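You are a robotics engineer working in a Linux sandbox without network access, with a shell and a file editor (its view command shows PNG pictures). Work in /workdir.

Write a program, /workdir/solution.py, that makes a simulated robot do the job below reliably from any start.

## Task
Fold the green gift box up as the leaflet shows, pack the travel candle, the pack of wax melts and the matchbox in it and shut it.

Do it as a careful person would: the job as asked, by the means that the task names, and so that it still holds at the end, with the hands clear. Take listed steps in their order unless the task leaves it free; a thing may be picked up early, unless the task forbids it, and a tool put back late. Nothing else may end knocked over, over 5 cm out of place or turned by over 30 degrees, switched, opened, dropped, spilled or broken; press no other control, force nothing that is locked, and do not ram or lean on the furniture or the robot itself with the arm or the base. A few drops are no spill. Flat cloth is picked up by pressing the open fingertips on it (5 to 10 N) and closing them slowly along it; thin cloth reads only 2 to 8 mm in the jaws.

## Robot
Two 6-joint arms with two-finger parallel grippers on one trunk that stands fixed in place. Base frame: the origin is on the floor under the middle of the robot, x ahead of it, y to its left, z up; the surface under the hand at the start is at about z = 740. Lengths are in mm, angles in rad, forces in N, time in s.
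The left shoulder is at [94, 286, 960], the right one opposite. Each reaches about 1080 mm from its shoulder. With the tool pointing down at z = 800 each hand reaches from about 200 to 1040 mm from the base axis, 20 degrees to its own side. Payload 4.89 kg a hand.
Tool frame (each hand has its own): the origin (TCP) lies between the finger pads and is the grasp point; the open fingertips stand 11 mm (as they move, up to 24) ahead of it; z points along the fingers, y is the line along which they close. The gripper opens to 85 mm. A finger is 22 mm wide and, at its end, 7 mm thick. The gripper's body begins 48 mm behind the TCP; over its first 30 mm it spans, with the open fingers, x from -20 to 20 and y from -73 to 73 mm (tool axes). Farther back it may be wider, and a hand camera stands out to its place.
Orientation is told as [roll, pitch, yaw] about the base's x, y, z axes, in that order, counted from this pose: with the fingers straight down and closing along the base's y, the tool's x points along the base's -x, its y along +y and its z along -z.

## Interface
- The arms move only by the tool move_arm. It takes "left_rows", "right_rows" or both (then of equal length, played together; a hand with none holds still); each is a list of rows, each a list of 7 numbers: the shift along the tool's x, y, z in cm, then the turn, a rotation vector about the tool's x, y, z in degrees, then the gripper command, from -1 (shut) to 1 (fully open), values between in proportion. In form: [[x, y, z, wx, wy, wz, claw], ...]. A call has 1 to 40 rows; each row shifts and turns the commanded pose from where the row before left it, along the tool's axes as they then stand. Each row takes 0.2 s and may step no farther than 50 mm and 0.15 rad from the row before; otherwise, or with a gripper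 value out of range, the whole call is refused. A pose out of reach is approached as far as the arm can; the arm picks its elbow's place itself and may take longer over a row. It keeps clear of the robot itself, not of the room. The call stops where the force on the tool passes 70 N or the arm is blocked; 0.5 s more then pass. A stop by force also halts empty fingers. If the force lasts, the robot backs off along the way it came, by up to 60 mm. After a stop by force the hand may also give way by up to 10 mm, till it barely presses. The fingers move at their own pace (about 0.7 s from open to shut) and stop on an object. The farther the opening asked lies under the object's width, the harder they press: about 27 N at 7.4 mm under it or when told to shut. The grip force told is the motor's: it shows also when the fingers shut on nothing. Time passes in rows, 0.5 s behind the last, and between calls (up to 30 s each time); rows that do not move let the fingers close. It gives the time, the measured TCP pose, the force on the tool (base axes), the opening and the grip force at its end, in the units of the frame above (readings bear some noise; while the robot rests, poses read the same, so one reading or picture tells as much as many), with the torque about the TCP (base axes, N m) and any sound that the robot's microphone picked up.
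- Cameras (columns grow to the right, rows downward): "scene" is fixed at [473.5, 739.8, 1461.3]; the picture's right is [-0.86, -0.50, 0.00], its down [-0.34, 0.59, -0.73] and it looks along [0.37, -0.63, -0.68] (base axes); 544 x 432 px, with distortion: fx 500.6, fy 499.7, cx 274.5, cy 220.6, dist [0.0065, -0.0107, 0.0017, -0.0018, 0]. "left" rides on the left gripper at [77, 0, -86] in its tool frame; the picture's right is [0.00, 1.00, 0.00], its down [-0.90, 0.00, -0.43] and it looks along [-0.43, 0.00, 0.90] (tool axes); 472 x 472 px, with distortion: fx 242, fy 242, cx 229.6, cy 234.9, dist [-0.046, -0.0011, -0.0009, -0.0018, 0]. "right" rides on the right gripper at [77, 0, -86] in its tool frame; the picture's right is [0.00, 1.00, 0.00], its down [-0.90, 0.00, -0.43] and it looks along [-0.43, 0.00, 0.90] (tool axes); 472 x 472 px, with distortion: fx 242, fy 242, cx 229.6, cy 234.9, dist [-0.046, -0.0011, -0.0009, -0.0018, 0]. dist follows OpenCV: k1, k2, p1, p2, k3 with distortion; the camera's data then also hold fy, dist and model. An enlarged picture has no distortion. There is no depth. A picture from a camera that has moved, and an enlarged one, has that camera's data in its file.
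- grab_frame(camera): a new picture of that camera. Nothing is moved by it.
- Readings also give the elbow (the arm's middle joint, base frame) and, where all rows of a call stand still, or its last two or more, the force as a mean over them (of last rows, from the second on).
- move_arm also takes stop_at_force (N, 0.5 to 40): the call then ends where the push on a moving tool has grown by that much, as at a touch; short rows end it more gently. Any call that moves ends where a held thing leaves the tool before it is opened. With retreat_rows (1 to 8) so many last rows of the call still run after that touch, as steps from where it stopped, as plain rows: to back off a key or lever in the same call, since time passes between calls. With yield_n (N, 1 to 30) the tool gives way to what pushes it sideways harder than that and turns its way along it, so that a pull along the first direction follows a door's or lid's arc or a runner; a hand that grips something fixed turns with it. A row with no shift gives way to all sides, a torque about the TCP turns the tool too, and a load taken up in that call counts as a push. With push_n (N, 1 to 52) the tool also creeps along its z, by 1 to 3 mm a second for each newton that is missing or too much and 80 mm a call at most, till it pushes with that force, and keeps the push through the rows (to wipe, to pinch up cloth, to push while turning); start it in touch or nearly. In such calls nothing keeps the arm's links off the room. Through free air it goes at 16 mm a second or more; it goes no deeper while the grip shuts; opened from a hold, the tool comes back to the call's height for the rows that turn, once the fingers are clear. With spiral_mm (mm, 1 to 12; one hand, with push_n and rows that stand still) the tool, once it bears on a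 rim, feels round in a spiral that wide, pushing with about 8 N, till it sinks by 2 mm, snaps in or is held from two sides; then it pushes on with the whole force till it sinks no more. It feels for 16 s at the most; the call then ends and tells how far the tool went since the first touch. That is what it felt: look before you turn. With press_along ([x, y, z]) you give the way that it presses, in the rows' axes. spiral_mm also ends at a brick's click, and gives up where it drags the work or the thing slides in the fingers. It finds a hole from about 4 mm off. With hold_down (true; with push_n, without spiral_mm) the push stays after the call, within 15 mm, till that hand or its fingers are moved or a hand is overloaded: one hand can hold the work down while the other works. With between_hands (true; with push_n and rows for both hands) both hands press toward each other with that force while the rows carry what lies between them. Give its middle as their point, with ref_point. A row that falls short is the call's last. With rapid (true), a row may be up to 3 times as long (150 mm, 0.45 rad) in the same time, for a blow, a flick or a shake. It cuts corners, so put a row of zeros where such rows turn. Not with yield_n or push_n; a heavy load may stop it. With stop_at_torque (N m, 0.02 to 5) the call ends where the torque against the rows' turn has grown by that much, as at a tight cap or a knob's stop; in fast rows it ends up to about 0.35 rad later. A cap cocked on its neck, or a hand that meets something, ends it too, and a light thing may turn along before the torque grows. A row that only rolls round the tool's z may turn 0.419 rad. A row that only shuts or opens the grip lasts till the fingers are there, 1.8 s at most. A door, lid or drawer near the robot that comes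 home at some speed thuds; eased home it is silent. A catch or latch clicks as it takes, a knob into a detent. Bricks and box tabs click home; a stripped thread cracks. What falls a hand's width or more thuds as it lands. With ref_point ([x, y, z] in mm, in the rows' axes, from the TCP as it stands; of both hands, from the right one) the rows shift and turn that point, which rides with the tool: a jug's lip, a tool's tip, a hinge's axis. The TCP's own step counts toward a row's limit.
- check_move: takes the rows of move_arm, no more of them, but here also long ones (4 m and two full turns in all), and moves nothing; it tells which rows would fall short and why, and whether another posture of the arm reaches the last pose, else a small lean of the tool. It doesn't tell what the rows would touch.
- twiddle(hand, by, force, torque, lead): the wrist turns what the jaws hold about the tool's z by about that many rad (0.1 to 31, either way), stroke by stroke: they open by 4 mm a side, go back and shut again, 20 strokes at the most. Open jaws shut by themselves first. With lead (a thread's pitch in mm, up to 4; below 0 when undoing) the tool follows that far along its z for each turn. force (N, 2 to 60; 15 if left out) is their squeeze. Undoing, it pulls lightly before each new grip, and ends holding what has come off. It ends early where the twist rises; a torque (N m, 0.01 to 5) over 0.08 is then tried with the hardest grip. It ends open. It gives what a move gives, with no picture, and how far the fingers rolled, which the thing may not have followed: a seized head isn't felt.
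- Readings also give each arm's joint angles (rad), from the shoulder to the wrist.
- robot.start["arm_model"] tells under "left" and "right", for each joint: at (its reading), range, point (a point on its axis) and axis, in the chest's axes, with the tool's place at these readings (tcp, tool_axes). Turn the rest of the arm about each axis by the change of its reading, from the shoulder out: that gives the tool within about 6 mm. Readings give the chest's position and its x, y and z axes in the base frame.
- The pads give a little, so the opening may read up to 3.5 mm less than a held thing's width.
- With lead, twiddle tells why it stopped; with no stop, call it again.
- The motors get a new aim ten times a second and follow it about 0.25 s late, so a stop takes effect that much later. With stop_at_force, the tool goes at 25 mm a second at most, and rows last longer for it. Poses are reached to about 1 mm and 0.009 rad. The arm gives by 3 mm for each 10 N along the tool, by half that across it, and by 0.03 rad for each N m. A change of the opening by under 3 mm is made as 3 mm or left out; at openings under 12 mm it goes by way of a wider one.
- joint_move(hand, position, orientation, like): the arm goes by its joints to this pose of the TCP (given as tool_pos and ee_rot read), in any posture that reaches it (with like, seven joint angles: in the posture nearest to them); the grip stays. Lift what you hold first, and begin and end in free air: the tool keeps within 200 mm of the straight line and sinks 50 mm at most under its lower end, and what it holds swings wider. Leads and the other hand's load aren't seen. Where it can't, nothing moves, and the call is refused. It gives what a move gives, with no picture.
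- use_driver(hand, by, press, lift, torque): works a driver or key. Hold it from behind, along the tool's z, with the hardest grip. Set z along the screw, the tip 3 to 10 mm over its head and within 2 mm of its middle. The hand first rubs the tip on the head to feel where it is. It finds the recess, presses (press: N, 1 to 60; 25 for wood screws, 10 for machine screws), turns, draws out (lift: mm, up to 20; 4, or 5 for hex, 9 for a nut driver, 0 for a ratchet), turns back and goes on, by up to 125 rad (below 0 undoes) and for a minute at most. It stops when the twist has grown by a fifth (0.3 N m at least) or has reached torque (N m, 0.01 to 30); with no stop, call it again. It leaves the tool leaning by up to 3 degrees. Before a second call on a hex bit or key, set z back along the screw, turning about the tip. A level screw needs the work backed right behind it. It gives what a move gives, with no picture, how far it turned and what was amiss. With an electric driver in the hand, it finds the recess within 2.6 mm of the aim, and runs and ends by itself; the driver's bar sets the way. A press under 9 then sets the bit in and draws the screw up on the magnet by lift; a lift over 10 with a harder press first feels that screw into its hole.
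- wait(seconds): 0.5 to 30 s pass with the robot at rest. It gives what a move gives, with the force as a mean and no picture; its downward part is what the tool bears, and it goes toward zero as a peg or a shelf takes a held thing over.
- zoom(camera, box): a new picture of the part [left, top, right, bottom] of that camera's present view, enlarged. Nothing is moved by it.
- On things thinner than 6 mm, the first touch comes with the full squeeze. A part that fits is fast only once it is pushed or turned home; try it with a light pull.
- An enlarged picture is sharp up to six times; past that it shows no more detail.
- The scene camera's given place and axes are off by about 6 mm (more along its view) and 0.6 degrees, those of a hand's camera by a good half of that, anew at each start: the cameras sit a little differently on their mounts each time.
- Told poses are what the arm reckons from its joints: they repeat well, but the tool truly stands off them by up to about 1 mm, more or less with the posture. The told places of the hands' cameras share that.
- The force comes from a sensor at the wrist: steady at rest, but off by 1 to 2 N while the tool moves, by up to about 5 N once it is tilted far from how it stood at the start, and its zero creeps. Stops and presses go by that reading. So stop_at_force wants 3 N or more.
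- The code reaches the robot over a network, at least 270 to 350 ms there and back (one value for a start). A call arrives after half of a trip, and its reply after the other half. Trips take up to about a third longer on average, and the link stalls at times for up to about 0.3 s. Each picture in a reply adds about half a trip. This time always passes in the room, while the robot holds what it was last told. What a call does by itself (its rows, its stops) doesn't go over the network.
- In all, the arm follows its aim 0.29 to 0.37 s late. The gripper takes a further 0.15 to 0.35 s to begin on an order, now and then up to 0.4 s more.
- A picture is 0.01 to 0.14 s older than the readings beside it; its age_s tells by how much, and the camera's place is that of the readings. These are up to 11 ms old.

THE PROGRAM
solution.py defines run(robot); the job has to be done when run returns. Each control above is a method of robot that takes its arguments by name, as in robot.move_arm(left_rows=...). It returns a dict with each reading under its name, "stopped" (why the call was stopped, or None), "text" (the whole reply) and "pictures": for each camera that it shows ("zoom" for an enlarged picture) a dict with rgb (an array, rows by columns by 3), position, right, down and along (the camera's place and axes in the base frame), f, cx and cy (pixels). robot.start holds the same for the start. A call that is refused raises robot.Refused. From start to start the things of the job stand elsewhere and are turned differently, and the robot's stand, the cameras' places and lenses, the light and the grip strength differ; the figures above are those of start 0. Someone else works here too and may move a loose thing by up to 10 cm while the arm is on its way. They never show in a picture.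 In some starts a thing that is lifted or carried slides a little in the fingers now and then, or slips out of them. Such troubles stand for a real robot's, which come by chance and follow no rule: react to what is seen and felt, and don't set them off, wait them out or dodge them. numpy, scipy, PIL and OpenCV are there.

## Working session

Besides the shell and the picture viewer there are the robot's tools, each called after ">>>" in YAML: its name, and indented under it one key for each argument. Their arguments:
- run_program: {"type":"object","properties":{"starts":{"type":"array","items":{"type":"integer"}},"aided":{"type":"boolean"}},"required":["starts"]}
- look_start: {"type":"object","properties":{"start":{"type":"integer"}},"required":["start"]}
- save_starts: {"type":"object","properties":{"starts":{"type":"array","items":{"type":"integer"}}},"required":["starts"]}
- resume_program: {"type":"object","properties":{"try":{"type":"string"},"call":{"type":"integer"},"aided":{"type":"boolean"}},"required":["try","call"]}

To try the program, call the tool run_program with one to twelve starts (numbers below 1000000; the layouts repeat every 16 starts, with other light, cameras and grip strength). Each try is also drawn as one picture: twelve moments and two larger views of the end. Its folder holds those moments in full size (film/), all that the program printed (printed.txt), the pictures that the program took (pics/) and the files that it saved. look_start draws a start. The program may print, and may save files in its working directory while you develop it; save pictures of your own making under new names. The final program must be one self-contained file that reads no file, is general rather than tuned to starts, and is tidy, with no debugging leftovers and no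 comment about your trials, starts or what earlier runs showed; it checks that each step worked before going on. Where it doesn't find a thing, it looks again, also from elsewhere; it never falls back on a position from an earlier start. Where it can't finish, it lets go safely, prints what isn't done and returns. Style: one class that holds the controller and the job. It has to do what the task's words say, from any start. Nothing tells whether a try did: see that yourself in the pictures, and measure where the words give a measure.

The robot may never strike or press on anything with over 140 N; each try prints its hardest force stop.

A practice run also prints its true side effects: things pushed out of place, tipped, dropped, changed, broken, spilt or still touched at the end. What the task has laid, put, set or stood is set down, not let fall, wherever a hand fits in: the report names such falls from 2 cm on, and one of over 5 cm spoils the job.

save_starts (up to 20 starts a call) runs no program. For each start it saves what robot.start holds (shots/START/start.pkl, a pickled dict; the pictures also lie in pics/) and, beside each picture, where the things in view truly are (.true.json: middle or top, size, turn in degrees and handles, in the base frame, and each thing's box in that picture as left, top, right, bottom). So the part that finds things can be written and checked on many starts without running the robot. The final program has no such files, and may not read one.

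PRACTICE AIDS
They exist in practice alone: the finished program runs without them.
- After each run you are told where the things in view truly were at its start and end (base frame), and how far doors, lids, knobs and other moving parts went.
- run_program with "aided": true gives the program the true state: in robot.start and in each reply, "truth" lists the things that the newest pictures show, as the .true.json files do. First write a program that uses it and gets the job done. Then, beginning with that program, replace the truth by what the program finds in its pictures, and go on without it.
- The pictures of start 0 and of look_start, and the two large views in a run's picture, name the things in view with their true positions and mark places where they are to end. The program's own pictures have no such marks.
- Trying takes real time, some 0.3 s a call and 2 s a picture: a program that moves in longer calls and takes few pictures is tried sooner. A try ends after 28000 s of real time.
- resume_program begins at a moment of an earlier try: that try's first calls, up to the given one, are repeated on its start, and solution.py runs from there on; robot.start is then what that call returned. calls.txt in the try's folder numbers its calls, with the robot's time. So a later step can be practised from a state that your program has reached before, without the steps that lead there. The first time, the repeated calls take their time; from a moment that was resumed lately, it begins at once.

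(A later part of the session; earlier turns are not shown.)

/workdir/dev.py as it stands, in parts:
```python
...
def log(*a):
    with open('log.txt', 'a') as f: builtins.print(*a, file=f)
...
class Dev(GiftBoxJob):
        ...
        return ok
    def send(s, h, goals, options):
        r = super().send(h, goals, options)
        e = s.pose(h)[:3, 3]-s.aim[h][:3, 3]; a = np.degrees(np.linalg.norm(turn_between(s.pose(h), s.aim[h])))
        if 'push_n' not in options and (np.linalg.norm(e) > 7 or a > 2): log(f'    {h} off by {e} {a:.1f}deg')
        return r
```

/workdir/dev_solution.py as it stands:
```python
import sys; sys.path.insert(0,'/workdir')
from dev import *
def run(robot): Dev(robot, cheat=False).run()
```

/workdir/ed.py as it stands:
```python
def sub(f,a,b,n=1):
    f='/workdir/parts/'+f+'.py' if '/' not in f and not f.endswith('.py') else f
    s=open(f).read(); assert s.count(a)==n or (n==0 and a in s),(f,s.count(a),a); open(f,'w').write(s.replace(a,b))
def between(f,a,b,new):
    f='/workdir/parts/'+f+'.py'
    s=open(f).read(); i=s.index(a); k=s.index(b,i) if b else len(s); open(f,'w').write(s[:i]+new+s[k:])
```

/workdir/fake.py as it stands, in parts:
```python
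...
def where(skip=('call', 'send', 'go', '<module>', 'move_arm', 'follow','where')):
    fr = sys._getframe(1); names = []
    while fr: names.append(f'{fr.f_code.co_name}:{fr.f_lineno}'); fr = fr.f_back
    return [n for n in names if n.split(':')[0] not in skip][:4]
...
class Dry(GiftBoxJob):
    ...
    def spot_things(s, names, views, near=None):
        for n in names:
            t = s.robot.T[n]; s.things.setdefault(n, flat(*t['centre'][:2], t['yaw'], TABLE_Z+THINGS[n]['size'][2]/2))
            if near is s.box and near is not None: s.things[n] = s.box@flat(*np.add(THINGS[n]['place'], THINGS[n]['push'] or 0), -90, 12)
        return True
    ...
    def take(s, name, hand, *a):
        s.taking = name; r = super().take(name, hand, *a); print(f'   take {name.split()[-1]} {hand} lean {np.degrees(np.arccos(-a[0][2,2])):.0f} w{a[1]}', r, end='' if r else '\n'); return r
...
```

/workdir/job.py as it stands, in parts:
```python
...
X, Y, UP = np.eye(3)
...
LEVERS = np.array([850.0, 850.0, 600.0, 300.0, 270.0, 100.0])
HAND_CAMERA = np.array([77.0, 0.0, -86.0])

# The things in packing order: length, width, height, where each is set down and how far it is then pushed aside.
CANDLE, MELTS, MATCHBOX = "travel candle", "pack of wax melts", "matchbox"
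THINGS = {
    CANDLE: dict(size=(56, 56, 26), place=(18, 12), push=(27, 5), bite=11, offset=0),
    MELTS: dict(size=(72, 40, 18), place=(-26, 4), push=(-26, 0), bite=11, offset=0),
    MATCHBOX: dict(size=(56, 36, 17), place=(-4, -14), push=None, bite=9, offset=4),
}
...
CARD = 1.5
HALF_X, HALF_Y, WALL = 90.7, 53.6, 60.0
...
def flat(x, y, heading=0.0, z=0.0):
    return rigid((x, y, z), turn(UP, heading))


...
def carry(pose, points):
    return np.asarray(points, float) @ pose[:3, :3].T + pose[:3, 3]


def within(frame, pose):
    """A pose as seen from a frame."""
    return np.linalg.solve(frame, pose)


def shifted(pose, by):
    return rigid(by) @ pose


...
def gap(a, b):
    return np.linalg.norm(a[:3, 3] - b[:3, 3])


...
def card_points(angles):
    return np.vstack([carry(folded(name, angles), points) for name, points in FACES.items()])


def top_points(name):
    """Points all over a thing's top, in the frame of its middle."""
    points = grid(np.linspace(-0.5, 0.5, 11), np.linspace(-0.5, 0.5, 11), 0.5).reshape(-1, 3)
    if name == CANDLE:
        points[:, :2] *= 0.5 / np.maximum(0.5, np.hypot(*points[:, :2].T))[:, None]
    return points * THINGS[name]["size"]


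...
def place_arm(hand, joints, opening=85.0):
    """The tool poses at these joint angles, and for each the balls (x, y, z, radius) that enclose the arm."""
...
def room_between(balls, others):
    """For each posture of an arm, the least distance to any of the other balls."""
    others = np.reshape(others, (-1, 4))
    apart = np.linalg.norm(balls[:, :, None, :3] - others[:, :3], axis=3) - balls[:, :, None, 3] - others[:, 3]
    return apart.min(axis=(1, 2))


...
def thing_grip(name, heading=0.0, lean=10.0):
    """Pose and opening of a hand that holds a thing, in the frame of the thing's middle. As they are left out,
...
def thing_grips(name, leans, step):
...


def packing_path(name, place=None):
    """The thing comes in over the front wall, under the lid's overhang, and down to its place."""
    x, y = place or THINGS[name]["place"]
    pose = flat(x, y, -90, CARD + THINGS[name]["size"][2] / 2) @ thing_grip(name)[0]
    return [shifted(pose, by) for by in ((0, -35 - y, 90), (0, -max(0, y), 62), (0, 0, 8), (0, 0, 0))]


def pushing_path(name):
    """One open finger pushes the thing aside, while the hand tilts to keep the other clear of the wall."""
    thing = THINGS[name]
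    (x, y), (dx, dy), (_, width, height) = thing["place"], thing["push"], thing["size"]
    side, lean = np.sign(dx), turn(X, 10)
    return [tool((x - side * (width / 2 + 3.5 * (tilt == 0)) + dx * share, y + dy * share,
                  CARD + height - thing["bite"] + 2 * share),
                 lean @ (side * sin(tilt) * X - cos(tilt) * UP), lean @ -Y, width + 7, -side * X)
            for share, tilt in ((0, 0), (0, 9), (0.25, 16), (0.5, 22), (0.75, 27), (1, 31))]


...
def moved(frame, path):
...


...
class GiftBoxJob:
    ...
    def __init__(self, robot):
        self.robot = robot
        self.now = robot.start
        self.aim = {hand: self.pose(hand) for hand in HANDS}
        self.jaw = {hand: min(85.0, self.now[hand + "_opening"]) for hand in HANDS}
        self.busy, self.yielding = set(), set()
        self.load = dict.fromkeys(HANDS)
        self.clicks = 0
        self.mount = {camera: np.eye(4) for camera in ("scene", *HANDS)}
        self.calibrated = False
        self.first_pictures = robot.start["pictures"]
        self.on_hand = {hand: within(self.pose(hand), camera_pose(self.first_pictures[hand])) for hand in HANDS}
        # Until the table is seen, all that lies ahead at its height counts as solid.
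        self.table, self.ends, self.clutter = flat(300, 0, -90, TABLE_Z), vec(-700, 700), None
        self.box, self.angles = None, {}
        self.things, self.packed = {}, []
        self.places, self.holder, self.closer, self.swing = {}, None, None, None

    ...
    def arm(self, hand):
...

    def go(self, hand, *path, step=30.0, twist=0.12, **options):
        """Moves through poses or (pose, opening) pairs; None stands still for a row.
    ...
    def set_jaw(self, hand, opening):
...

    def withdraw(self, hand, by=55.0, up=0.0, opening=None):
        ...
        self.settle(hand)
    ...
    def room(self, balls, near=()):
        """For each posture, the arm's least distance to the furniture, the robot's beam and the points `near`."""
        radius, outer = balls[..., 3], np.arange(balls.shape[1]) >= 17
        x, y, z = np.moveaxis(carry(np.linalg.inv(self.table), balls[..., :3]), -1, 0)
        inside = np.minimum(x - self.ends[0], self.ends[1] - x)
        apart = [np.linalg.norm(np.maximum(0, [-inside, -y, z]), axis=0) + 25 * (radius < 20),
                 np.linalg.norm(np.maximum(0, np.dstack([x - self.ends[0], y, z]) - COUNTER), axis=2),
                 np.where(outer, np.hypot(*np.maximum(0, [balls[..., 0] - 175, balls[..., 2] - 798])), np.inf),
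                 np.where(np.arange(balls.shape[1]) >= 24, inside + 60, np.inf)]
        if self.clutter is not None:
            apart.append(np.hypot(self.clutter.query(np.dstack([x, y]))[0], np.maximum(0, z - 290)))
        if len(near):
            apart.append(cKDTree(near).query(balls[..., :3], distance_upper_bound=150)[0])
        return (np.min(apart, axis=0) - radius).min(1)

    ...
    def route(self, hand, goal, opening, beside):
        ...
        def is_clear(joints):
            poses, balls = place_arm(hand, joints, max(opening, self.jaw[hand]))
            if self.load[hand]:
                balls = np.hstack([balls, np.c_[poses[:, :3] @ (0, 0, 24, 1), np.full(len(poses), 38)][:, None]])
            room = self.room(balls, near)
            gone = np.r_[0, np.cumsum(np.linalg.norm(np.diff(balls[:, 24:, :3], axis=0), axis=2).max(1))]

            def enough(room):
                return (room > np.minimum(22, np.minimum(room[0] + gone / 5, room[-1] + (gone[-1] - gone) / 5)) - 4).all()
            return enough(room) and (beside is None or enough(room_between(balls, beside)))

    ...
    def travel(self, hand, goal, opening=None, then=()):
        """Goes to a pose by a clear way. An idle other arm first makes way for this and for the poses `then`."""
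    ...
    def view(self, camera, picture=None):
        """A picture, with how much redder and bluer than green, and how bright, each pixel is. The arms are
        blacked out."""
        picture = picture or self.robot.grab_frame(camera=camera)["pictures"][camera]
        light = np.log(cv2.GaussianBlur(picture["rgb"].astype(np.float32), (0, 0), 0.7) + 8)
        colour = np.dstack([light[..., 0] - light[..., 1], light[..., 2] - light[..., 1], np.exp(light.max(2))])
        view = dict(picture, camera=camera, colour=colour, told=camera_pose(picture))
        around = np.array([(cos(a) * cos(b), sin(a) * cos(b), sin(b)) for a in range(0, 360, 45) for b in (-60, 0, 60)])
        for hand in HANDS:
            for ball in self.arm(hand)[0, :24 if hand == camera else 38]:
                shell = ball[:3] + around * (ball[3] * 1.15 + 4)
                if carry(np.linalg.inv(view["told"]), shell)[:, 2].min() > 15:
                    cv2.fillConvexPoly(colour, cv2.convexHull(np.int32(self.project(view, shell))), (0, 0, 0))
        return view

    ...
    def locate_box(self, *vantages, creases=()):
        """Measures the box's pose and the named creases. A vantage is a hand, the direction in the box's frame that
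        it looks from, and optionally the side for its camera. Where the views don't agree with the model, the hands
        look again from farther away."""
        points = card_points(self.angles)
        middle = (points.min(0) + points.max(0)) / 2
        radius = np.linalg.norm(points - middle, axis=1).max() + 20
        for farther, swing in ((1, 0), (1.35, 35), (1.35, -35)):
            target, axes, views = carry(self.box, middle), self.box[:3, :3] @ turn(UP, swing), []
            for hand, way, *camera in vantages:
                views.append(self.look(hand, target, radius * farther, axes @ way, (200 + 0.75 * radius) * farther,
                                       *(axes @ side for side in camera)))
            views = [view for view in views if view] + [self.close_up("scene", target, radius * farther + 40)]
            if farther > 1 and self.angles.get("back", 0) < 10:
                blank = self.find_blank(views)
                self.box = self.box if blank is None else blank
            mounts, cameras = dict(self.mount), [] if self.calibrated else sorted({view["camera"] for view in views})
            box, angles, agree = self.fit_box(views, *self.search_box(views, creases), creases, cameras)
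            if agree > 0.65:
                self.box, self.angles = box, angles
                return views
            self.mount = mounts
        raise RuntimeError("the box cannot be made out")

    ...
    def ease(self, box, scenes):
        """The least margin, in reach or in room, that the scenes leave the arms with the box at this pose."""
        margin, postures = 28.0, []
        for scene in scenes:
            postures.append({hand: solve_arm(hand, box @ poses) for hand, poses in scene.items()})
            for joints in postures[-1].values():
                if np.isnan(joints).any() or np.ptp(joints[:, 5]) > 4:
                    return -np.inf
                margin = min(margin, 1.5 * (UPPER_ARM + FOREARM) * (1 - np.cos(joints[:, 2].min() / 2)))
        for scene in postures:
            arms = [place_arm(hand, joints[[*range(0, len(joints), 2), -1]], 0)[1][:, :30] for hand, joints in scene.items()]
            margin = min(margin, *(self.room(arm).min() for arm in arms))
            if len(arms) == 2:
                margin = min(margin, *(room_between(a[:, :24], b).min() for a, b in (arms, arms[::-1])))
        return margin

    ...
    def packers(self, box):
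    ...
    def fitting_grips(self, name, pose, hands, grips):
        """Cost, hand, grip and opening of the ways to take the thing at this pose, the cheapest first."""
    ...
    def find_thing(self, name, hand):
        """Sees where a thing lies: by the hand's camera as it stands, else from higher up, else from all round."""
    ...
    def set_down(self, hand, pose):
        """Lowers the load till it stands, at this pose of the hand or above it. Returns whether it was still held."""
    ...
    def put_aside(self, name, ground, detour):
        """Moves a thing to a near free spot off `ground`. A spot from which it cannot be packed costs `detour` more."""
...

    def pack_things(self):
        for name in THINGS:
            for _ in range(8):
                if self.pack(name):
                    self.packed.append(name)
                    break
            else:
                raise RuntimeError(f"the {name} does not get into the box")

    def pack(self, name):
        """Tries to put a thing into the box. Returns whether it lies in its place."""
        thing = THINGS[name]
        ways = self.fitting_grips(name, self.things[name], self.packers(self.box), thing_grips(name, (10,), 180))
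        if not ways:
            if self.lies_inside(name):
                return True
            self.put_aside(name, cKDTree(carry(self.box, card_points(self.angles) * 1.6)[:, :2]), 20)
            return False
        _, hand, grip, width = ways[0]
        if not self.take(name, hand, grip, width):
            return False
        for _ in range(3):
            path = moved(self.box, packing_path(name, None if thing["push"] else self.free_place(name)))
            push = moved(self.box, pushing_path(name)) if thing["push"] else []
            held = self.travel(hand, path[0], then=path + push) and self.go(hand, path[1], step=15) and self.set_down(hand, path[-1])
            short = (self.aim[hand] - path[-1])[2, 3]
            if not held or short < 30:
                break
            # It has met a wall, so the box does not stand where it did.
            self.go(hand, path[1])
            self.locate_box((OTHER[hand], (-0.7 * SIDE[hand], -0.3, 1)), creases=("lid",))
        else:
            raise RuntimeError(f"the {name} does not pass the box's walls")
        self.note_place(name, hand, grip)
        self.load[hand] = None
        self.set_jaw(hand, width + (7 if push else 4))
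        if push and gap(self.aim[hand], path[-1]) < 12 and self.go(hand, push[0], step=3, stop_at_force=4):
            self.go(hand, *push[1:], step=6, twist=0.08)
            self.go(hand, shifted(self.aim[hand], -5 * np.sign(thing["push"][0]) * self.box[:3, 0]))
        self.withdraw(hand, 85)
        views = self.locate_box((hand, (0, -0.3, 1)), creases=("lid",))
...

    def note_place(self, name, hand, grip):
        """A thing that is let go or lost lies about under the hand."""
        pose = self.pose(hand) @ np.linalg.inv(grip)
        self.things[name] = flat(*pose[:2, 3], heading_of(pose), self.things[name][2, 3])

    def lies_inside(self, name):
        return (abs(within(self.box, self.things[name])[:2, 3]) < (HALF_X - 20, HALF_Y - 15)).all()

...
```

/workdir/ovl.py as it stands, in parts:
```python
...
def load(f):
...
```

```bash
cd /workdir && show(){ echo "--- $1"; grep -E -A$3 -B$4 "^\[$2\]" runs/$1/log.txt | grep -v "hardest press" | cut -c1-140; }; show 045_start113 237 9 3; show 045_start122 208 9 2; show 043_start102 245 8 2;  show 040_start8 11 8 2; grep -E -A14 "^\[23[78]\]" runs/045_start117/log.txt | sed 's/!hardest press of base, trunk or arm so far: 37 N//' | cut -c1-120 | head -20
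```

```text
--- 045_start113
   spot[233] True candle [-1.8  1.7]
[235] travel<take L pillar candle@1170,-270,795,180,0
   spot[236] True melts [-0.  -0.6] -1
[237] take<pack L melts@748,-137,749,9,0
[238] take<pack L melts@738,-143,749,9,0
   spot[243] True melts [ 0.9 -0.7] -0
   spot[245] True melts [ 0.4 -0.9] -0
[248] set_jaw<take L o=39.5/7N 
[249] take<pack L melts@738,-144,783,9,0
[250] travel<pack L melts@664,249,839,-1,0
[251] pack<pack_things L melts@699,249,812,-1,0
[252] set_down<pack L o=39.5/6N melts@703,248,759,-1,0
[253] set_down<pack L o=39.5/6N STOP in row 8 (left hand): the force on the tool changed by melts@703,248,751,-1,0
--- 045_start122
[206] travel<take L pillar candle@1160,600,800,180,0
   spot[207] True candle [-0.5  0.8]
[208] take<pack L candle@933,511,753,63,0
[209] take<pack L candle@946,490,753,64,0
   spot[214] True candle [-0.8  1. ]
   spot[216] True candle [-0.3  0.5]
[219] set_jaw<take L o=55.6/4N 
[220] take<pack L candle@946,491,788,64,0
[222] travel<pack L candle@663,86,844,68,0
[223] pack<pack_things L candle@698,89,817,68,0
[224] set_down<pack L o=55.6/5N candle@712,89,763,68,0
[225] set_down<pack L o=55.6/5N STOP in row 8 (left hand): the force on the tool changed by candle@711,90,755,68,0
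--- 043_start102
[239] set_down<put_aside R o=56.0/19N STOP in row 8 (right hand): the force on the tool changed b matchbox@810,-181,749,146,0
   spot[244] True matchbox [1.4 2.4] 0
[245] take<pack L matchbox@889,-171,748,150,0
   spot[251] True matchbox [1.3 3.2] 0
   spot[254] True matchbox [-0.5  0. ] 0
[257] set_jaw<take R o=56.0/19N 
[258] take<put_aside R matchbox@891,-171,783,150,0
[259] travel<put_aside R matchbox@811,-156,783,150,0
[260] set_down<put_aside R o=56.0/19N matchbox@810,-156,757,150,0
[261] set_down<put_aside R o=56.0/19N STOP in row 8 (right hand): the force on the tool changed b matchbox@811,-156,749,150,0
   spot[266] True matchbox [0.8 2.7] 1
--- 040_start8
   spot[8] False candle [-1.7  2.1] melts [-3.9  0.8] 1 matchbox [-3.8 -0.4] -0
   spot[10] True candle [-2.7  1.1]
[11] take<put_aside L leaflet@1095,-111,873,-139,0 candle@1036,141,753,-24,0
[12] take<put_aside L candle@1040,118,753,-25,0
   spot[17] True candle [-2.2 -1.9]
   spot[19] True candle [4.8 1.1]
[22] set_jaw<take L o=55.9 candle@1042,121,753,-25,0
[23] take<put_aside L candle@1042,121,788,-25,0
[24] travel<put_aside L candle@1012,376,788,-25,0
[25] set_down<put_aside L candle@1012,376,763,-25,0
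[26] set_down<put_aside L STOP in row 8 (left hand): the force on the tool changed by candle@1012,376,753,-25,0
[237] travel<take L  
   spot[238] True matchbox [-0.4  1.3] -0
[239] take<pack L  matchbox@754,-215,749,68,0
[240] take<pack L  matchbox@780,-232,748,67,0
[241] set_jaw<take L  
[242] set_jaw<withdraw L  
[243] withdraw<let_go L  
[244] travel<take L  
   spot[245] True matchbox [-1.3  1. ] 0
[246] make_way<travel L  
[247] travel<take R  
   spot[248] True matchbox [0.2 0.8] 0
[249] take<put_aside R  
[250] take<put_aside R  
[251] set_jaw<take R o=55.9/6N  
```

```bash
cd /workdir && grep -B4 -A2 "off by" runs/045_start114/log.txt runs/043_start102/log.txt | cut -c1-170; grep -h -E "set_down<pack.*STOP" -A1 runs/04[35]*/log.txt | grep -E "matchbox@|STOP in row [1-6] " | cut -c1-60,100-160 | head -40
```

```text
runs/045_start114/log.txt-[70] press<pin R F=[-7.2 -1.3 19.6] 
runs/045_start114/log.txt-[71] raise_walls<_run_code L F=[ 4.1 -5.4  5.7] B=138 F=-16 box@712,209,777,-106,138
runs/045_start114/log.txt-[73] raise_walls<_run_code L B=78 F=12 box@664,223,795,-106,78
runs/045_start114/log.txt-[74] withdraw<raise_walls R B=82 F=8 box@662,224,794,-105,82
runs/045_start114/log.txt:    right off by [ 0.7  0.1 -8. ] 0.4deg
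runs/045_start114/log.txt-[77] slide_to<raise_walls L B=95 F=-4 box@774,234,794,-90,95
runs/045_start114/log.txt-[78] raise_walls<_run_code L B=65 F=90 box@744,234,741,-90,0
--
runs/043_start102/log.txt-[50] press<pin R F=[-8.4  0.2 19.3] 
runs/043_start102/log.txt-[51] raise_walls<_run_code L F=[ 7.9 -0.1  8.9] B=138 F=-16 box@711,203,777,-106,138
runs/043_start102/log.txt-[53] raise_walls<_run_code L B=78 F=12 box@663,217,795,-105,78
runs/043_start102/log.txt-[54] withdraw<raise_walls R B=81 F=9 box@660,218,794,-105,81
runs/043_start102/log.txt:    right off by [-0.5 -0.6 -7.4] 0.2deg
runs/043_start102/log.txt-[56] slide_to<raise_walls L B=97 F=-6 box@771,229,794,-90,97
runs/043_start102/log.txt-[57] raise_walls<_run_code L F=[ 0.6 -0.7  7. ] B=65 F=90 box@743,229,741,-90,0
[262] set_down<pack L o=35.9/19N STOP in row 5 (left hand): ox@678,212,756,0,0
[263] set_jaw<pack L matchbox@678,212,750,-1,0
[274] set_down<pack L o=35.9/18N STOP in row 4 (left hand): 
[275] set_jaw<pack L matchbox@731,142,750,180,0
[259] set_down<pack R o=36.0/19N STOP in row 5 (right hand):ox@678,37,756,0,0
[260] set_jaw<pack R matchbox@678,37,750,-1,0
[290] set_down<pack L o=36.0/18N STOP in row 4 (left hand): 
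[291] set_jaw<pack L matchbox@734,141,750,-179,0 melts@753,1
[221] set_down<pack R o=39.6/10N STOP in row 5 (right hand):694,99,751,0,0
[239] set_down<pack R o=36.0/19N STOP in row 4 (right hand):
[240] set_jaw<pack R matchbox@678,76,750,-180,0
[264] set_down<pack L o=35.9/18N STOP in row 12 (left hand):ox@683,205,776,180,1
[265] set_jaw<pack L matchbox@680,209,750,-178,0
[285] set_down<pack L o=36.1/20N STOP in row 5 (left hand): ox@682,226,753,-2,0
[286] set_jaw<pack L matchbox@681,226,750,-2,0
[284] set_down<pack L o=36.0/19N STOP in row 5 (left hand): ox@736,214,754,179,3
[285] set_jaw<pack L matchbox@735,214,750,179,0
[292] set_down<pack L o=36.0/19N STOP in row 4 (left hand): 
[293] set_jaw<pack L matchbox@728,148,750,180,0
[269] set_down<pack L o=36.1/21N STOP in row 4 (left hand): st press of base, trunk or arm so far: 37 N matchbox@677,260,
[270] set_jaw<pack L !hardest press of base, trunk or arm so
[268] set_down<pack R o=36.0/18N STOP in row 4 (right hand):
[269] set_jaw<pack R matchbox@674,134,750,-15,0
[262] set_down<pack R o=35.9/5N STOP in row 5 (right hand): x@684,109,756,-175,0
[263] set_jaw<pack R matchbox@684,109,750,-175,0
[265] set_down<pack L o=36.0/17N STOP in row 11 (left hand):ox@684,212,777,1,0
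[266] pack<pack_things L matchbox@683,213,806,1,0
[272] set_down<pack L o=36.0/17N STOP in row 12 (left hand):ox@663,217,776,14,1
[273] pack<pack_things L matchbox@663,217,807,14,1
[279] set_down<pack L o=36.0/17N STOP in row 11 (left hand):ox@663,217,776,14,1
[280] pack<pack_things L matchbox@663,217,806,14,1
[285] set_down<pack R o=36.1/18N STOP in row 5 (right hand):ox@557,-388,755,169,0
[286] set_jaw<pack R matchbox@557,-388,750,169,0
[258] set_down<pack L o=35.8/18N STOP in row 15 (left hand):ox@697,206,768,-2,0
[259] set_jaw<pack L matchbox@697,199,760,6,41
```

```bash
cd /workdir && python3 - <<'E'
from ed import *
sub('c_move','''        """For each posture, the arm's least distance to the furniture, the robot's beam and the points `near`."""
        radius, outer = balls[..., 3], np.arange(balls.shape[1]) >= 17
''','''        """For each posture, the arm's least distance to the furniture, the robot's beam and the points `near`."""
        radius, index = balls[..., 3], np.arange(balls.shape[1])
''')
sub('c_move','np.where(outer, np.hypot(','np.where(index >= FIRST_WRIST_BALL, np.hypot(')
sub('c_move','np.where(np.arange(balls.shape[1]) >= 24, inside + 60, np.inf)]','np.where(index >= FIRST_HAND_BALL, inside + 60, np.inf)]')
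sub('c_move','distance_upper_bound=150)[0])','distance_upper_bound=200)[0] - 25 * (index < FIRST_HAND_BALL))')
sub('c_move','np.diff(balls[:, 24:, :3], axis=0)','np.diff(balls[:, FIRST_HAND_BALL:, :3], axis=0)')
sub('a_head','HAND_CAMERA = np.array([77.0, 0.0, -86.0])\n','''HAND_CAMERA = np.array([77.0, 0.0, -86.0])
# Where the parts begin in the row of balls that encloses an arm.
FIRST_WRIST_BALL, FIRST_HAND_BALL, FIRST_GRIPPER_BALL, FIRST_FINGER_BALL = 17, 24, 30, 38
''')
sub('d_see','[0, :24 if hand == camera else 38]','[0, :FIRST_HAND_BALL if hand == camera else FIRST_FINGER_BALL]')
sub('e_plan','''            arms = [place_arm(hand, joints[[*range(0, len(joints), 2), -1]], 0)[1][:, :30] for hand, joints in scene.items()]''',
'''            arms = [place_arm(hand, joints[[*range(0, len(joints), 2), -1]], 0)[1][:, :FIRST_GRIPPER_BALL]
                    for hand, joints in scene.items()]''')
sub('e_plan','room_between(a[:, :24], b)','room_between(a[:, :FIRST_HAND_BALL], b)')
sub('d_see','''            if agree > 0.65:
                self.box, self.angles = box, angles
''','''            if agree > 0.65:
                self.things.update({name: box @ within(self.box, self.things[name]) for name in self.packed})
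                self.box, self.angles = box, angles
''')
between('b_paths','def packing_path(','def pushing_path','''def packing_path(name, place=None):
    """The thing comes in over the front wall, under the lid's overhang, and down to its place."""
    x, y, z = place or (*THINGS[name]["place"], 0)
    pose = flat(x, y, -90, CARD + THINGS[name]["size"][2] / 2) @ thing_grip(name)[0]
    return [shifted(pose, by) for by in ((0, -35 - y, 90), (0, -max(0, y), 62), (0, 0, z + 8), (0, 0, z))]


''')
between('f_things','    def pack_things(self):','    def note_place','''    def pack_things(self):
        for name in THINGS:
            self.snags = 0
            for _ in range(10):
                if self.pack(name):
                    self.packed.append(name)
                    break
            else:
                raise RuntimeError(f"the {name} does not get into the box")

    def pack(self, name):
        """Tries to put a thing into the box. Returns whether it lies there."""
        thing = THINGS[name]
        ways = self.fitting_grips(name, self.things[name], self.packers(self.box), thing_grips(name, (10,), 180))
        if not ways:
            self.put_aside(name, cKDTree(carry(self.box, card_points(self.angles) * 1.6)[:, :2]), 20)
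            return False
        _, hand, grip, width = ways[0]
        if not self.take(name, hand, grip, width):
            return False
        path = moved(self.box, packing_path(name, None if thing["push"] else self.free_place(name)))
        push = moved(self.box, pushing_path(name)) if thing["push"] else []
        held = self.travel(hand, path[0], then=path + push) and self.go(hand, path[1], step=15) and self.set_down(hand, path[-1])
        if held and (self.aim[hand] - path[-1])[2, 3] > 14 + 8 * (self.snags > 2):
            # It has met a wall or another thing. It goes back to where it lay, to be gripped anew.
            self.snags += 1
            lay = self.things[name] @ grip
            if self.go(hand, path[1], path[0], step=15) and self.travel(hand, shifted(lay, 35 * UP)):
                self.set_down(hand, lay)
        self.note_place(name, hand, grip)
        self.load[hand] = None
        self.set_jaw(hand, width + (7 if push else 4))
        if push and gap(self.aim[hand], path[-1]) < 15 and self.go(hand, push[0], step=3, stop_at_force=4):
            self.go(hand, *push[1:], step=6, twist=0.08)
            self.go(hand, shifted(self.aim[hand], -5 * np.sign(thing["push"][0]) * self.box[:3, 0]))
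        self.withdraw(hand, 85)
        views = self.locate_box((hand, (0, -0.3, 1)), creases=("lid",))
        self.spot_things(self.packed, views, self.box)
        if not self.spot_things([name], views, self.box):
            self.find_thing(name, hand)
        return self.lies_inside(name)

    def free_place(self, name):
        """Where the thing and the fingers beside it have room among the packed things; else on the last of them."""
        (length, width, _), planned = THINGS[name]["size"], THINGS[name]["place"]
        taken = np.vstack([carry(within(self.box, self.things[other]), top_points(other))[:, :2] for other in self.packed])
        parts = [((0, 0), (width / 2, length / 2)), ((0, -THINGS[name]["offset"]), (width / 2 + 8, 12))]

        def room(place):
            return min((abs(taken - place - offset) - reach).max(1).min() for offset, reach in parts)

        best = max(itertools.product(range(-28, 29), range(-14, 13, 2)),
                   key=lambda place: min(2.5, room(place)) - np.hypot(*np.subtract(place, planned)) / 30)
        if room(best) > -1 and self.snags < 2:
            return *best, 0
        beneath = self.packed[-1]
        return *np.clip(within(self.box, self.things[beneath])[:2, 3], (-46, -12), (46, 12)), THINGS[beneath]["size"][2]

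''')
sub('f_things','(HALF_X - 20, HALF_Y - 15)','(HALF_X - 12, HALF_Y - 6)')
sub('c_move','self.things, self.packed = {}, []','self.things, self.packed, self.snags = {}, [], 0')
s=open('dev.py').read()
s=s.replace('''    def send(s, h, goals, options):
        r = super().send(h, goals, options)
''','''    def take(s, name, hand, grip, width):
        s.grip = grip; s.dev = np.zeros(3); return super().take(name, hand, grip, width)
    def send(s, h, goals, options):
        r = super().send(h, goals, options)
        if s.load[h] in s.spy.fresh:
            t = s.spy.truth[s.load[h]]; want = s.pose(h) @ np.linalg.inv(s.grip); e = carry(np.linalg.inv(want), t['centre'])
            if np.abs(e-s.dev).max() > 3.5 or t.get('tilt', 0) > 6: log(f'    in hand {e} tilt {t.get("tilt",0)}'); s.dev = e
''')
open('dev.py','w').write(s)
E
./build; cat fake.py | head -70; cat sm
```

```text
"""kinematic dry run without vision:  python3 fake.py starts..."""
import sys, os, pickle, json, time, traceback
from job import *
np.set_printoptions(precision=1, suppress=True, linewidth=200)
def where(skip=('call', 'send', 'go', '<module>', 'move_arm', 'follow','where')):
    fr = sys._getframe(1); names = []
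    while fr: names.append(f'{fr.f_code.co_name}:{fr.f_lineno}'); fr = fr.f_back
    return [n for n in names if n.split(':')[0] not in skip][:4]
class Fake:
    class Refused(Exception): pass
    def __init__(s, n):
        s.start = pickle.load(open(f'/workdir/shots/{n}/start.pkl', 'rb')); s.T = {}
        for c in ('scene', 'left', 'right'):
            for t in json.load(open(f'/workdir/shots/{n}/pics/000_{c}.true.json'))['things']: s.T[t['name']] = t
        k = GiftBoxJob(s); s.cmd = {h: k.pose(h) for h in HANDS}; s.q = {h: k.joints(h) for h in HANDS}; s.op = dict(k.jaw); s.n = s.t = s.pics = 0
    def reply(s, text=''):
        s.n += 1; s.t += .9
        r = dict(s.start, stopped=None, text=text)
        for h in HANDS:
            r[h+'_tool_pos'] = s.cmd[h][:3, 3].tolist(); r[h+'_ee_rot'] = Rotation.from_matrix(s.cmd[h][:3, :3]@TOOL_DOWN).as_euler('xyz').tolist()
            r[h+'_joint angles'] = np.insert(s.q[h], 2, 0).tolist(); r[h+'_opening'] = s.op[h]; r[h+'_grasp_force'] = 20
        return r
    def move_arm(s, **kw):
        rows = {h: kw[h+'_rows'] for h in HANDS if h+'_rows' in kw}; bad = {}; j = s.job
        for i in range(len(next(iter(rows.values())))):
            s.t += .2
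            for h, R in rows.items():
                r = np.array(R[i]); assert np.linalg.norm(r[:3]) <= 5.0 and np.linalg.norm(r[3:6]) <= 8.59, r
                s.cmd[h] = s.cmd[h]@rigid(r[:3]*10, Rotation.from_rotvec(np.radians(r[3:6])).as_matrix()); s.op[h] = (r[6]+1)*42.5
                q = solve_arm(h, s.cmd[h])[0]
                if np.isnan(q).any(): bad.setdefault(h+' unreachable', (i, s.cmd[h][:3, 3].round(), s.q[h].round(2))); continue
                if np.abs(q-s.q[h]).max() > .6: bad.setdefault(h+' jump', (i, s.q[h].round(1), q.round(1)))
                s.q[h] = q
            B = {h: place_arm(h, s.q[h], s.op[h])[1] for h in HANDS}
            for h in rows:
                c = j.room(B[h][:, :30])[0]
                if c < min(-2, bad.get(h+' room', (9,))[0]): bad[h+' room'] = (round(c), i)
                for name, p in j.things.items():
                    if name not in j.packed and name != j.load[h] and name != getattr(j, 'taking', None):
                        c = room_between(B[h], np.r_[p[:3, 3], 28])[0]
                        if c < min(0, bad.get(h+name, (9,))[0]): bad[h+name] = (round(c), i)
            d = min(room_between(B['left'][:, :34], B['right'][:, :30])[0], room_between(B['left'][:, :30], B['right'][:, :34])[0])
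            if d < min(0, bad.get('arms', (99,))[0]): bad['arms'] = (round(d), i)
        if bad: print('  ', s.n+1, where(), bad)
        r = s.reply('heard: click, click' if 'push_n' in kw else '')
        if 'push_n' in kw:
            for h in rows: s.cmd[h][2, 3] -= 5
        return r
    def wait(s, seconds): s.t += seconds; return s.reply()
    def grab_frame(s, camera): s.pics += 1; return dict(s.reply(), pictures=s.start['pictures'])
    def zoom(s, camera, box): s.pics += 1; return dict(s.reply(), pictures={'zoom': s.start['pictures'][camera]})
class Dry(GiftBoxJob):
    def __init__(s, r):
        super().__init__(r); r.job = s; s.v0 = [GiftBoxJob.view(s, c, p) for c, p in r.start['pictures'].items()]; s.done = set()
    def view(s, c, p=None): return s.v0[0]
    def once(s, k): return k not in s.done and not s.done.add(k)
    def find_table(s, v): return GiftBoxJob.find_table(s, s.v0) if s.once('t') else True
    def find_blank(s, v): t = s.robot.T['green gift box']; return flat(*t['centre'][:2], t['yaw'], TABLE_Z)
    def find_edge(s, v): return True
    def find_clutter(s, v):
        m = s.ends[1]-600; s.clutter = cKDTree([(m+x, y) for x in range(-220, 221, 10) for y in range(450, 640, 10)]+[(m-520, 560), (m+520, 560)])
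    def spot_things(s, names, views, near=None):
        for n in names:
            t = s.robot.T[n]; s.things.setdefault(n, flat(*t['centre'][:2], t['yaw'], TABLE_Z+THINGS[n]['size'][2]/2))
            if near is s.box and near is not None: s.things[n] = s.box@flat(*np.add(THINGS[n]['place'], THINGS[n]['push'] or 0), -90, 12)
        return True
    def search_box(s, v, c): return s.box, s.angles
    def fit_box(s, v, box, angles, c, cams):
        if len(v) < 2: print('   no view', where())
        return box, dict(angles), 1
#!/bin/bash
# summary of the runs with this number
for d in /workdir/runs/$1_start*; do echo "--- $(basename $d): $(cat $d/printed.txt | tail -2 | cut -c1-150 | tr '\n' ' ')"; grep -h "^table\|FAIL\|off by\|click\|left the tool.*box@" $d/log.txt | cut -c1-${2:-150} | grep -v "press<press_rim" | head -${3:-8}; grep -h "===" $d/log.txt | awk '{for(i=1;i<=NF;i++) if($i=="call") printf "%s:%s ", $2, $(i+1)}'; echo; done
```

```bash
cd /workdir && cp dev_solution.py solution.py && sed -i 's/grep -h "^table\\|FAIL\\|off by\\|click\\|left the tool.\*box@"/grep -h "FAIL\\|off by\\|in hand\\|leant\\|thud\\|left the tool.*@\\|q=0\\.[0-6]\\|False"/' sm && time python3 fake.py 0 1 2 3 4 5 6 7 8 9 10 11 12 13 14 15 2>&1 | cut -c1-200 | tail -50
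```

```text
== 0
   take candle left lean 10 w56 True   take melts left lean 10 w40 True   take matchbox right lean 12 w36 True   take matchbox left lean 10 w36 True   end right left 299 calls 51 pics 841 s; cpu 8
== 1
   take melts right lean 12 w40 True   take candle left lean 10 w56 True   take melts left lean 10 w40 True   take matchbox right lean 12 w56 True   take matchbox left lean 10 w36 True   end right lef
== 2
   take candle left lean 10 w56 True   take melts right lean 0 w40 True   take melts left lean 10 w40 True   take matchbox right lean 0 w36 True   take matchbox left lean 10 w36 True   end left left 3
== 3
   take candle left lean 10 w56 True   take melts right lean 28 w72 True   take melts left lean 10 w40 True   take matchbox right lean 0 w56 True   take matchbox left lean 10 w36 True   end left left 
== 4
   take matchbox right lean 0 w56 True   take candle left lean 10 w56 True   take melts right lean 12 w40 True   take melts left lean 10 w40 True   take matchbox left lean 10 w36 True   end right left
== 5
   take candle left lean 0 w56 True   take candle left lean 10 w56 True   take melts left lean 10 w40 True   take matchbox left lean 10 w36 True   end right left 299 calls 51 pics 834 s; cpu 9
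== 6
   3 ['travel:736', 'look:826', 'roam:1095', 'survey:1166'] {'right room': (-124, 0)}
   take candle left lean 10 w56 True   take melts right lean 40 w40 True   take melts left lean 10 w40 True   take matchbox right lean 12 w56 True   take matchbox left lean 10 w36 True   end right lef
== 7
   take candle left lean 0 w56 True   take matchbox right lean 0 w36 True   take candle left lean 10 w56 True   take melts right lean 15 w40 True   take melts right lean 10 w40 True   take matchbox ri
== 8
   take candle left lean 25 w56 True   take matchbox right lean 0 w56 True   take candle left lean 10 w56 True   take melts left lean 10 w40 True   take matchbox left lean 10 w36 True   end right left
== 9
   take melts right lean 0 w40 True   take candle left lean 10 w56 True   take melts right lean 10 w40 True   take matchbox right lean 10 w36 True   end left left 322 calls 57 pics 894 s; cpu 9
== 10
   take melts right lean 0 w40 True   take candle left lean 10 w56 True   take melts right lean 10 w40 True   take matchbox right lean 10 w36 True   end right left 299 calls 51 pics 828 s; cpu 8
== 11
   take candle left lean 0 w56 True   take candle left lean 10 w56 True   take melts left lean 10 w40 True   take matchbox right lean 12 w56 True   take matchbox left lean 10 w36 True   end right left
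== 12
   take matchbox right lean 0 w36 True   take candle left lean 10 w56 True   take melts right lean 10 w40 True   take matchbox right lean 10 w36 True   end right left 298 calls 51 pics 834 s; cpu 9
== 13
   take candle right lean 0 w56 True   take matchbox right lean 0 w56 True   take candle right lean 10 w56 True   take melts right lean 10 w40 True   take matchbox right lean 10 w36 True   end right r
== 14
   take matchbox right lean 0 w36 True   take candle right lean 28 w56 True   take candle right lean 10 w56 True   take melts right lean 10 w40 True   take matchbox right lean 10 w36 True   end right 
== 15
   take candle left lean 10 w56 True   take melts right lean 10 w40 True   take matchbox right lean 10 w36 True   end right left 295 calls 52 pics 836 s; cpu 8
real	2m43.800s
user	2m41.049s
sys	0m0.222s
```

>>> run_program:
  starts: [128,129,130,131,132,134,135,137,139,141,142,143]
  aided: true

```text
start 128: the program ran to its end; ended at 868 s after 289 calls; force stops 0; side effects: none; picture: runs/048_start128/film.png
truly, at the start (base frame, mm): green gift box middle [723.0, 197.0, 741.0], turned -80.0 degrees; travel candle middle [932.0, 410.0, 753.0], turned -36.0 degrees; green gift box inside top [727.0, 198.0, 742.0], turned -80.0 degrees; pack of wax melts middle [807.0, -87.0, 749.0], turned -152.0 degrees; matchbox middle [899.0, -40.0, 748.0], turned -161.0 degrees; green gift box left inner wall middle [692.0, 379.0, 741.0], turned to 0.0 degrees (shut 90.0, open 0.0); green gift box left wall top middle [697.0, 348.0, 741.0], turned to 0.0 degrees (shut 90.0, open 0.0); green gift box left front ear middle [624.0, 293.0, 741.0], turned to -0.0 degrees (shut 90.0, open 0.0); green gift box left outer wall middle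 [703.0, 316.0, 741.0], turned to -0.0 degrees (shut 90.0, open 0.0); green gift box left back ear middle [785.0, 321.0, 741.0], turned to 0.0 degrees (shut 90.0, open 0.0); green gift box front wall middle [641.0, 183.0, 741.0], turned to 0.0 degrees (shut 90.0, open 0.0); green gift box right front ear middle [661.0, 73.0, 741.0], turned to -0.0 degrees (shut 90.0, open 0.0); green gift box left lid wing middle [870.0, 329.0, 741.0], turned to 0.0 degrees (shut 90.0, open 0.0); green gift box right inner wall middle [754.0, 14.0, 741.0], turned to 0.0 degrees (shut 90.0, open 0.0); green gift box back wall middle [805.0, 211.0, 741.0], turned to -0.0 degrees (shut 90.0, open 0.0); green gift box right wall top middle [749.0, 46.0, 741.0], turned to 0.0 degrees (shut 90.0, open 0.0)
truly, at the end (base frame, mm): green gift box middle [692.0, 169.0, 741.0], turned -90.0 degrees; travel candle middle [706.0, 124.0, 755.0], turned -46.0 degrees; green gift box inside top [696.0, 169.0, 742.0], turned -90.0 degrees; matchbox middle [680.0, 173.0, 750.0], turned 179.0 degrees; green gift box right wall top middle [692.0, 80.0, 801.0], turned to 88.8 degrees (shut 90.0, open 0.0); green gift box right lid wing middle [691.0, 87.0, 777.0], turned to 90.6 degrees (shut 90.0, open 0.0); green gift box right outer wall middle [692.0, 78.0, 771.0], turned to 89.6 degrees (shut 90.0, open 0.0); green gift box right inner wall middle [692.0, 83.0, 772.0], turned to 91.5 degrees (shut 90.0, open 0.0); green gift box right front ear middle [661.0, 81.0, 770.0], turned to 89.9 degrees (shut 90.0, open 0.0); green gift box right back ear middle [721.0, 80.0, 769.0], turned to 90.0 degrees (shut 90.0, open 0.0); green gift box lid middle [692.0, 169.0, 799.0], turned to 91.0 degrees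 (shut 90.0, open 0.0); green gift box left wall top middle [692.0, 258.0, 801.0], turned to 88.7 degrees (shut 90.0, open 0.0); green gift box tuck flap middle [640.0, 169.0, 770.0], turned to 88.6 degrees (shut 90.0, open 0.0); green gift box front wall middle [638.0, 169.0, 771.0], turned to 89.3 degrees (shut 90.0, open 0.0); green gift box back wall middle [745.0, 169.0, 771.0], turned to 91.1 degrees (shut 90.0, open 0.0); green gift box left outer wall middle [692.0, 260.0, 771.0], turned to 89.6 degrees (shut 90.0, open 0.0)
truly, parts that move: green gift box left inner wall turns from 90 (shut) to 0 (open) degrees: 0 at the start, 0 to 97.4 on the way, 91.4 at the end; green gift box left wall top turns from 90 (shut) to 0 (open) degrees: 0 at the start, 0 to 97.2 on the way, 88.7 at the end; green gift box left front ear turns from 90 (shut) to 0 (open) degrees: -0 at the start, -4.4 to 156.8 on the way, 89.5 at the end; green gift box left outer wall turns from 90 (shut) to 0 (open) degrees: -0 at the start, -1.3 to 90.7 on the way, 89.6 at the end; green gift box left back ear turns from 90 (shut) to 0 (open) degrees: 0 at the start, 0 to 162.7 on the way, 89.5 at the end; green gift box front wall turns from 90 (shut) to 0 (open) degrees: 0 at the start, -15.1 to 141.6 on the way, 89.3 at the end; green gift box right front ear turns from 90 (shut) to 0 (open) degrees: -0 at the start, -4.4 to 156.3 on the way, 89.9 at the end; green gift box left lid wing turns from 90 (shut) to 0 (open) degrees: 0 at the start, 0 to 156.2 on the way, 92.2 at the end
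The box is folded, packed and shut.

start 129: the program ran to its end; ended at 949 s after 344 calls; force stops 0; side effects: none; picture: runs/048_start129/film.png
truly, at the start (base frame, mm): green gift box middle [770.0, 216.0, 741.0], turned -126.0 degrees; travel candle middle [971.0, 507.0, 753.0], turned -139.0 degrees; green gift box inside top [773.0, 214.0, 742.0], turned -126.0 degrees; pack of wax melts middle [872.0, 20.0, 751.0], turned 9.0 degrees; matchbox middle [940.0, -135.0, 748.0], turned -56.0 degrees; green gift box front wall middle [703.0, 265.0, 741.0], turned to 0.0 degrees (shut 90.0, open 0.0); green gift box right front ear middle [638.0, 174.0, 741.0], turned to 0.0 degrees (shut 90.0, open 0.0); green gift box left front ear middle [770.0, 355.0, 741.0], turned to -0.0 degrees (shut 90.0, open 0.0); green gift box right inner wall middle [661.0, 67.0, 741.0], turned to -0.0 degrees (shut 90.0, open 0.0); green gift box right outer wall middle [699.0, 119.0, 741.0], turned to 0.0 degrees (shut 90.0, open 0.0); green gift box left outer wall middle [841.0, 314.0, 741.0], turned to -0.0 degrees (shut 90.0, open 0.0); green gift box right wall top middle [680.0, 92.0, 741.0], turned to -0.0 degrees (shut 90.0, open 0.0); green gift box left wall top middle [860.0, 340.0, 741.0], turned to -0.0 degrees (shut 90.0, open 0.0); green gift box left inner wall middle [879.0, 366.0, 741.0], turned to -0.0 degrees (shut 90.0, open 0.0); green gift box right back ear middle [770.0, 78.0, 741.0], turned to 0.0 degrees (shut 90.0, open 0.0); green gift box back wall middle [838.0, 167.0, 741.0], turned to -0.0 degrees (shut 90.0, open 0.0)
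truly, at the end (base frame, mm): green gift box middle [696.0, 196.0, 741.0], turned -89.0 degrees; travel candle middle [713.0, 151.0, 755.0], turned -139.0 degrees; green gift box inside top [700.0, 196.0, 742.0], turned -89.0 degrees; pack of wax melts middle [700.0, 252.0, 751.0], turned 5.0 degrees; matchbox middle [686.0, 200.0, 750.0], turned 0.0 degrees; green gift box right wall top middle [697.0, 108.0, 801.0], turned to 89.1 degrees (shut 90.0, open 0.0); green gift box right lid wing middle [696.0, 114.0, 777.0], turned to 90.3 degrees (shut 90.0, open 0.0); green gift box right outer wall middle [697.0, 105.0, 771.0], turned to 89.6 degrees (shut 90.0, open 0.0); green gift box right inner wall middle [697.0, 110.0, 772.0], turned to 91.3 degrees (shut 90.0, open 0.0); green gift box right front ear middle [666.0, 108.0, 770.0], turned to 90.0 degrees (shut 90.0, open 0.0); green gift box right back ear middle [726.0, 108.0, 769.0], turned to 90.0 degrees (shut 90.0, open 0.0); green gift box lid middle [696.0, 196.0, 799.0], turned to 91.0 degrees (shut 90.0, open 0.0); green gift box left wall top middle [695.0, 285.0, 801.0], turned to 88.6 degrees (shut 90.0, open 0.0); green gift box tuck flap middle [644.0, 196.0, 770.0], turned to 88.6 degrees (shut 90.0, open 0.0); green gift box front wall middle [642.0, 196.0, 771.0], turned to 89.3 degrees (shut 90.0, open 0.0); green gift box left lid wing middle [695.0, 279.0, 777.0], turned to 90.2 degrees (shut 90.0, open 0.0)
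truly, parts that move: green gift box front wall turns from 90 (shut) to 0 (open) degrees: 0 at the start, -14.9 to 141.1 on the way, 89.3 at the end; green gift box right front ear turns from 90 (shut) to 0 (open) degrees: 0 at the start, -4 to 156.7 on the way, 90 at the end; green gift box left front ear turns from 90 (shut) to 0 (open) degrees: -0 at the start, -4 to 154.7 on the way, 89.5 at the end; green gift box right inner wall turns from 90 (shut) to 0 (open) degrees: -0 at the start, -0 to 106 on the way, 91.3 at the end; green gift box right outer wall turns from 90 (shut) to 0 (open) degrees: 0 at the start, -0.4 to 90.5 on the way, 89.6 at the end; green gift box left outer wall turns from 90 (shut) to 0 (open) degrees: -0 at the start, -0.6 to 90.5 on the way, 89.6 at the end; green gift box right wall top turns from 90 (shut) to 0 (open) degrees: -0 at the start, -0 to 102.7 on the way, 89.1 at the end; green gift box left wall top turns from 90 (shut) to 0 (open) degrees: -0 at the start, -0 to 96.6 on the way, 88.6 at the end
The box is folded, packed and shut.

start 130: the program ran to its end; ended at 843 s after 287 calls; force stops 0; side effects: none; picture: runs/048_start130/film.png
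truly, at the start (base frame, mm): green gift box middle [767.0, 232.0, 741.0], turned -102.0 degrees; travel candle middle [928.0, 431.0, 753.0], turned 119.0 degrees; green gift box inside top [771.0, 231.0, 742.0], turned -102.0 degrees; pack of wax melts middle [805.0, -198.0, 749.0], turned -20.0 degrees; matchbox middle [907.0, -194.0, 748.0], turned 156.0 degrees; green gift box left front ear middle [711.0, 358.0, 741.0], turned to -0.0 degrees (shut 90.0, open 0.0); green gift box front wall middle [686.0, 249.0, 741.0], turned to 0.0 degrees (shut 90.0, open 0.0); green gift box left outer wall middle [792.0, 350.0, 741.0], turned to -0.0 degrees (shut 90.0, open 0.0); green gift box left wall top middle [799.0, 382.0, 741.0], turned to 0.0 degrees (shut 90.0, open 0.0); green gift box left inner wall middle [806.0, 413.0, 741.0], turned to 0.0 degrees (shut 90.0, open 0.0); green gift box right front ear middle [664.0, 139.0, 741.0], turned to -0.0 degrees (shut 90.0, open 0.0); green gift box left back ear middle [871.0, 324.0, 741.0], turned to 0.0 degrees (shut 90.0, open 0.0); green gift box right inner wall middle [729.0, 51.0, 741.0], turned to 0.0 degrees (shut 90.0, open 0.0); green gift box back wall middle [849.0, 215.0, 741.0], turned to -0.0 degrees (shut 90.0, open 0.0); green gift box right outer wall middle [742.0, 113.0, 741.0], turned to -0.0 degrees (shut 90.0, open 0.0); green gift box right wall top middle [736.0, 82.0, 741.0], turned to 0.0 degrees (shut 90.0, open 0.0)
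truly, at the end (base frame, mm): green gift box middle [736.0, 132.0, 741.0], turned -90.0 degrees; travel candle middle [750.0, 87.0, 755.0], turned 78.0 degrees; green gift box inside top [740.0, 132.0, 742.0], turned -90.0 degrees; green gift box right wall top middle [736.0, 44.0, 801.0], turned to 88.7 degrees (shut 90.0, open 0.0); green gift box right lid wing middle [736.0, 51.0, 777.0], turned to 91.9 degrees (shut 90.0, open 0.0); green gift box right outer wall middle [736.0, 41.0, 771.0], turned to 89.6 degrees (shut 90.0, open 0.0); green gift box right inner wall middle [736.0, 46.0, 772.0], turned to 91.6 degrees (shut 90.0, open 0.0); green gift box right front ear middle [706.0, 44.0, 770.0], turned to 89.6 degrees (shut 90.0, open 0.0); green gift box right back ear middle [766.0, 44.0, 769.0], turned to 89.6 degrees (shut 90.0, open 0.0); green gift box left wall top middle [736.0, 221.0, 801.0], turned to 88.7 degrees (shut 90.0, open 0.0); green gift box lid middle [736.0, 132.0, 799.0], turned to 91.0 degrees (shut 90.0, open 0.0); green gift box left back ear middle [765.0, 221.0, 769.0], turned to 89.5 degrees (shut 90.0, open 0.0); green gift box left outer wall middle [736.0, 223.0, 771.0], turned to 89.6 degrees (shut 90.0, open 0.0); green gift box left lid wing middle [736.0, 214.0, 777.0], turned to 91.4 degrees (shut 90.0, open 0.0); green gift box left inner wall middle [736.0, 219.0, 772.0], turned to 91.4 degrees (shut 90.0, open 0.0); green gift box tuck flap middle [684.0, 132.0, 770.0], turned to 88.6 degrees (shut 90.0, open 0.0)
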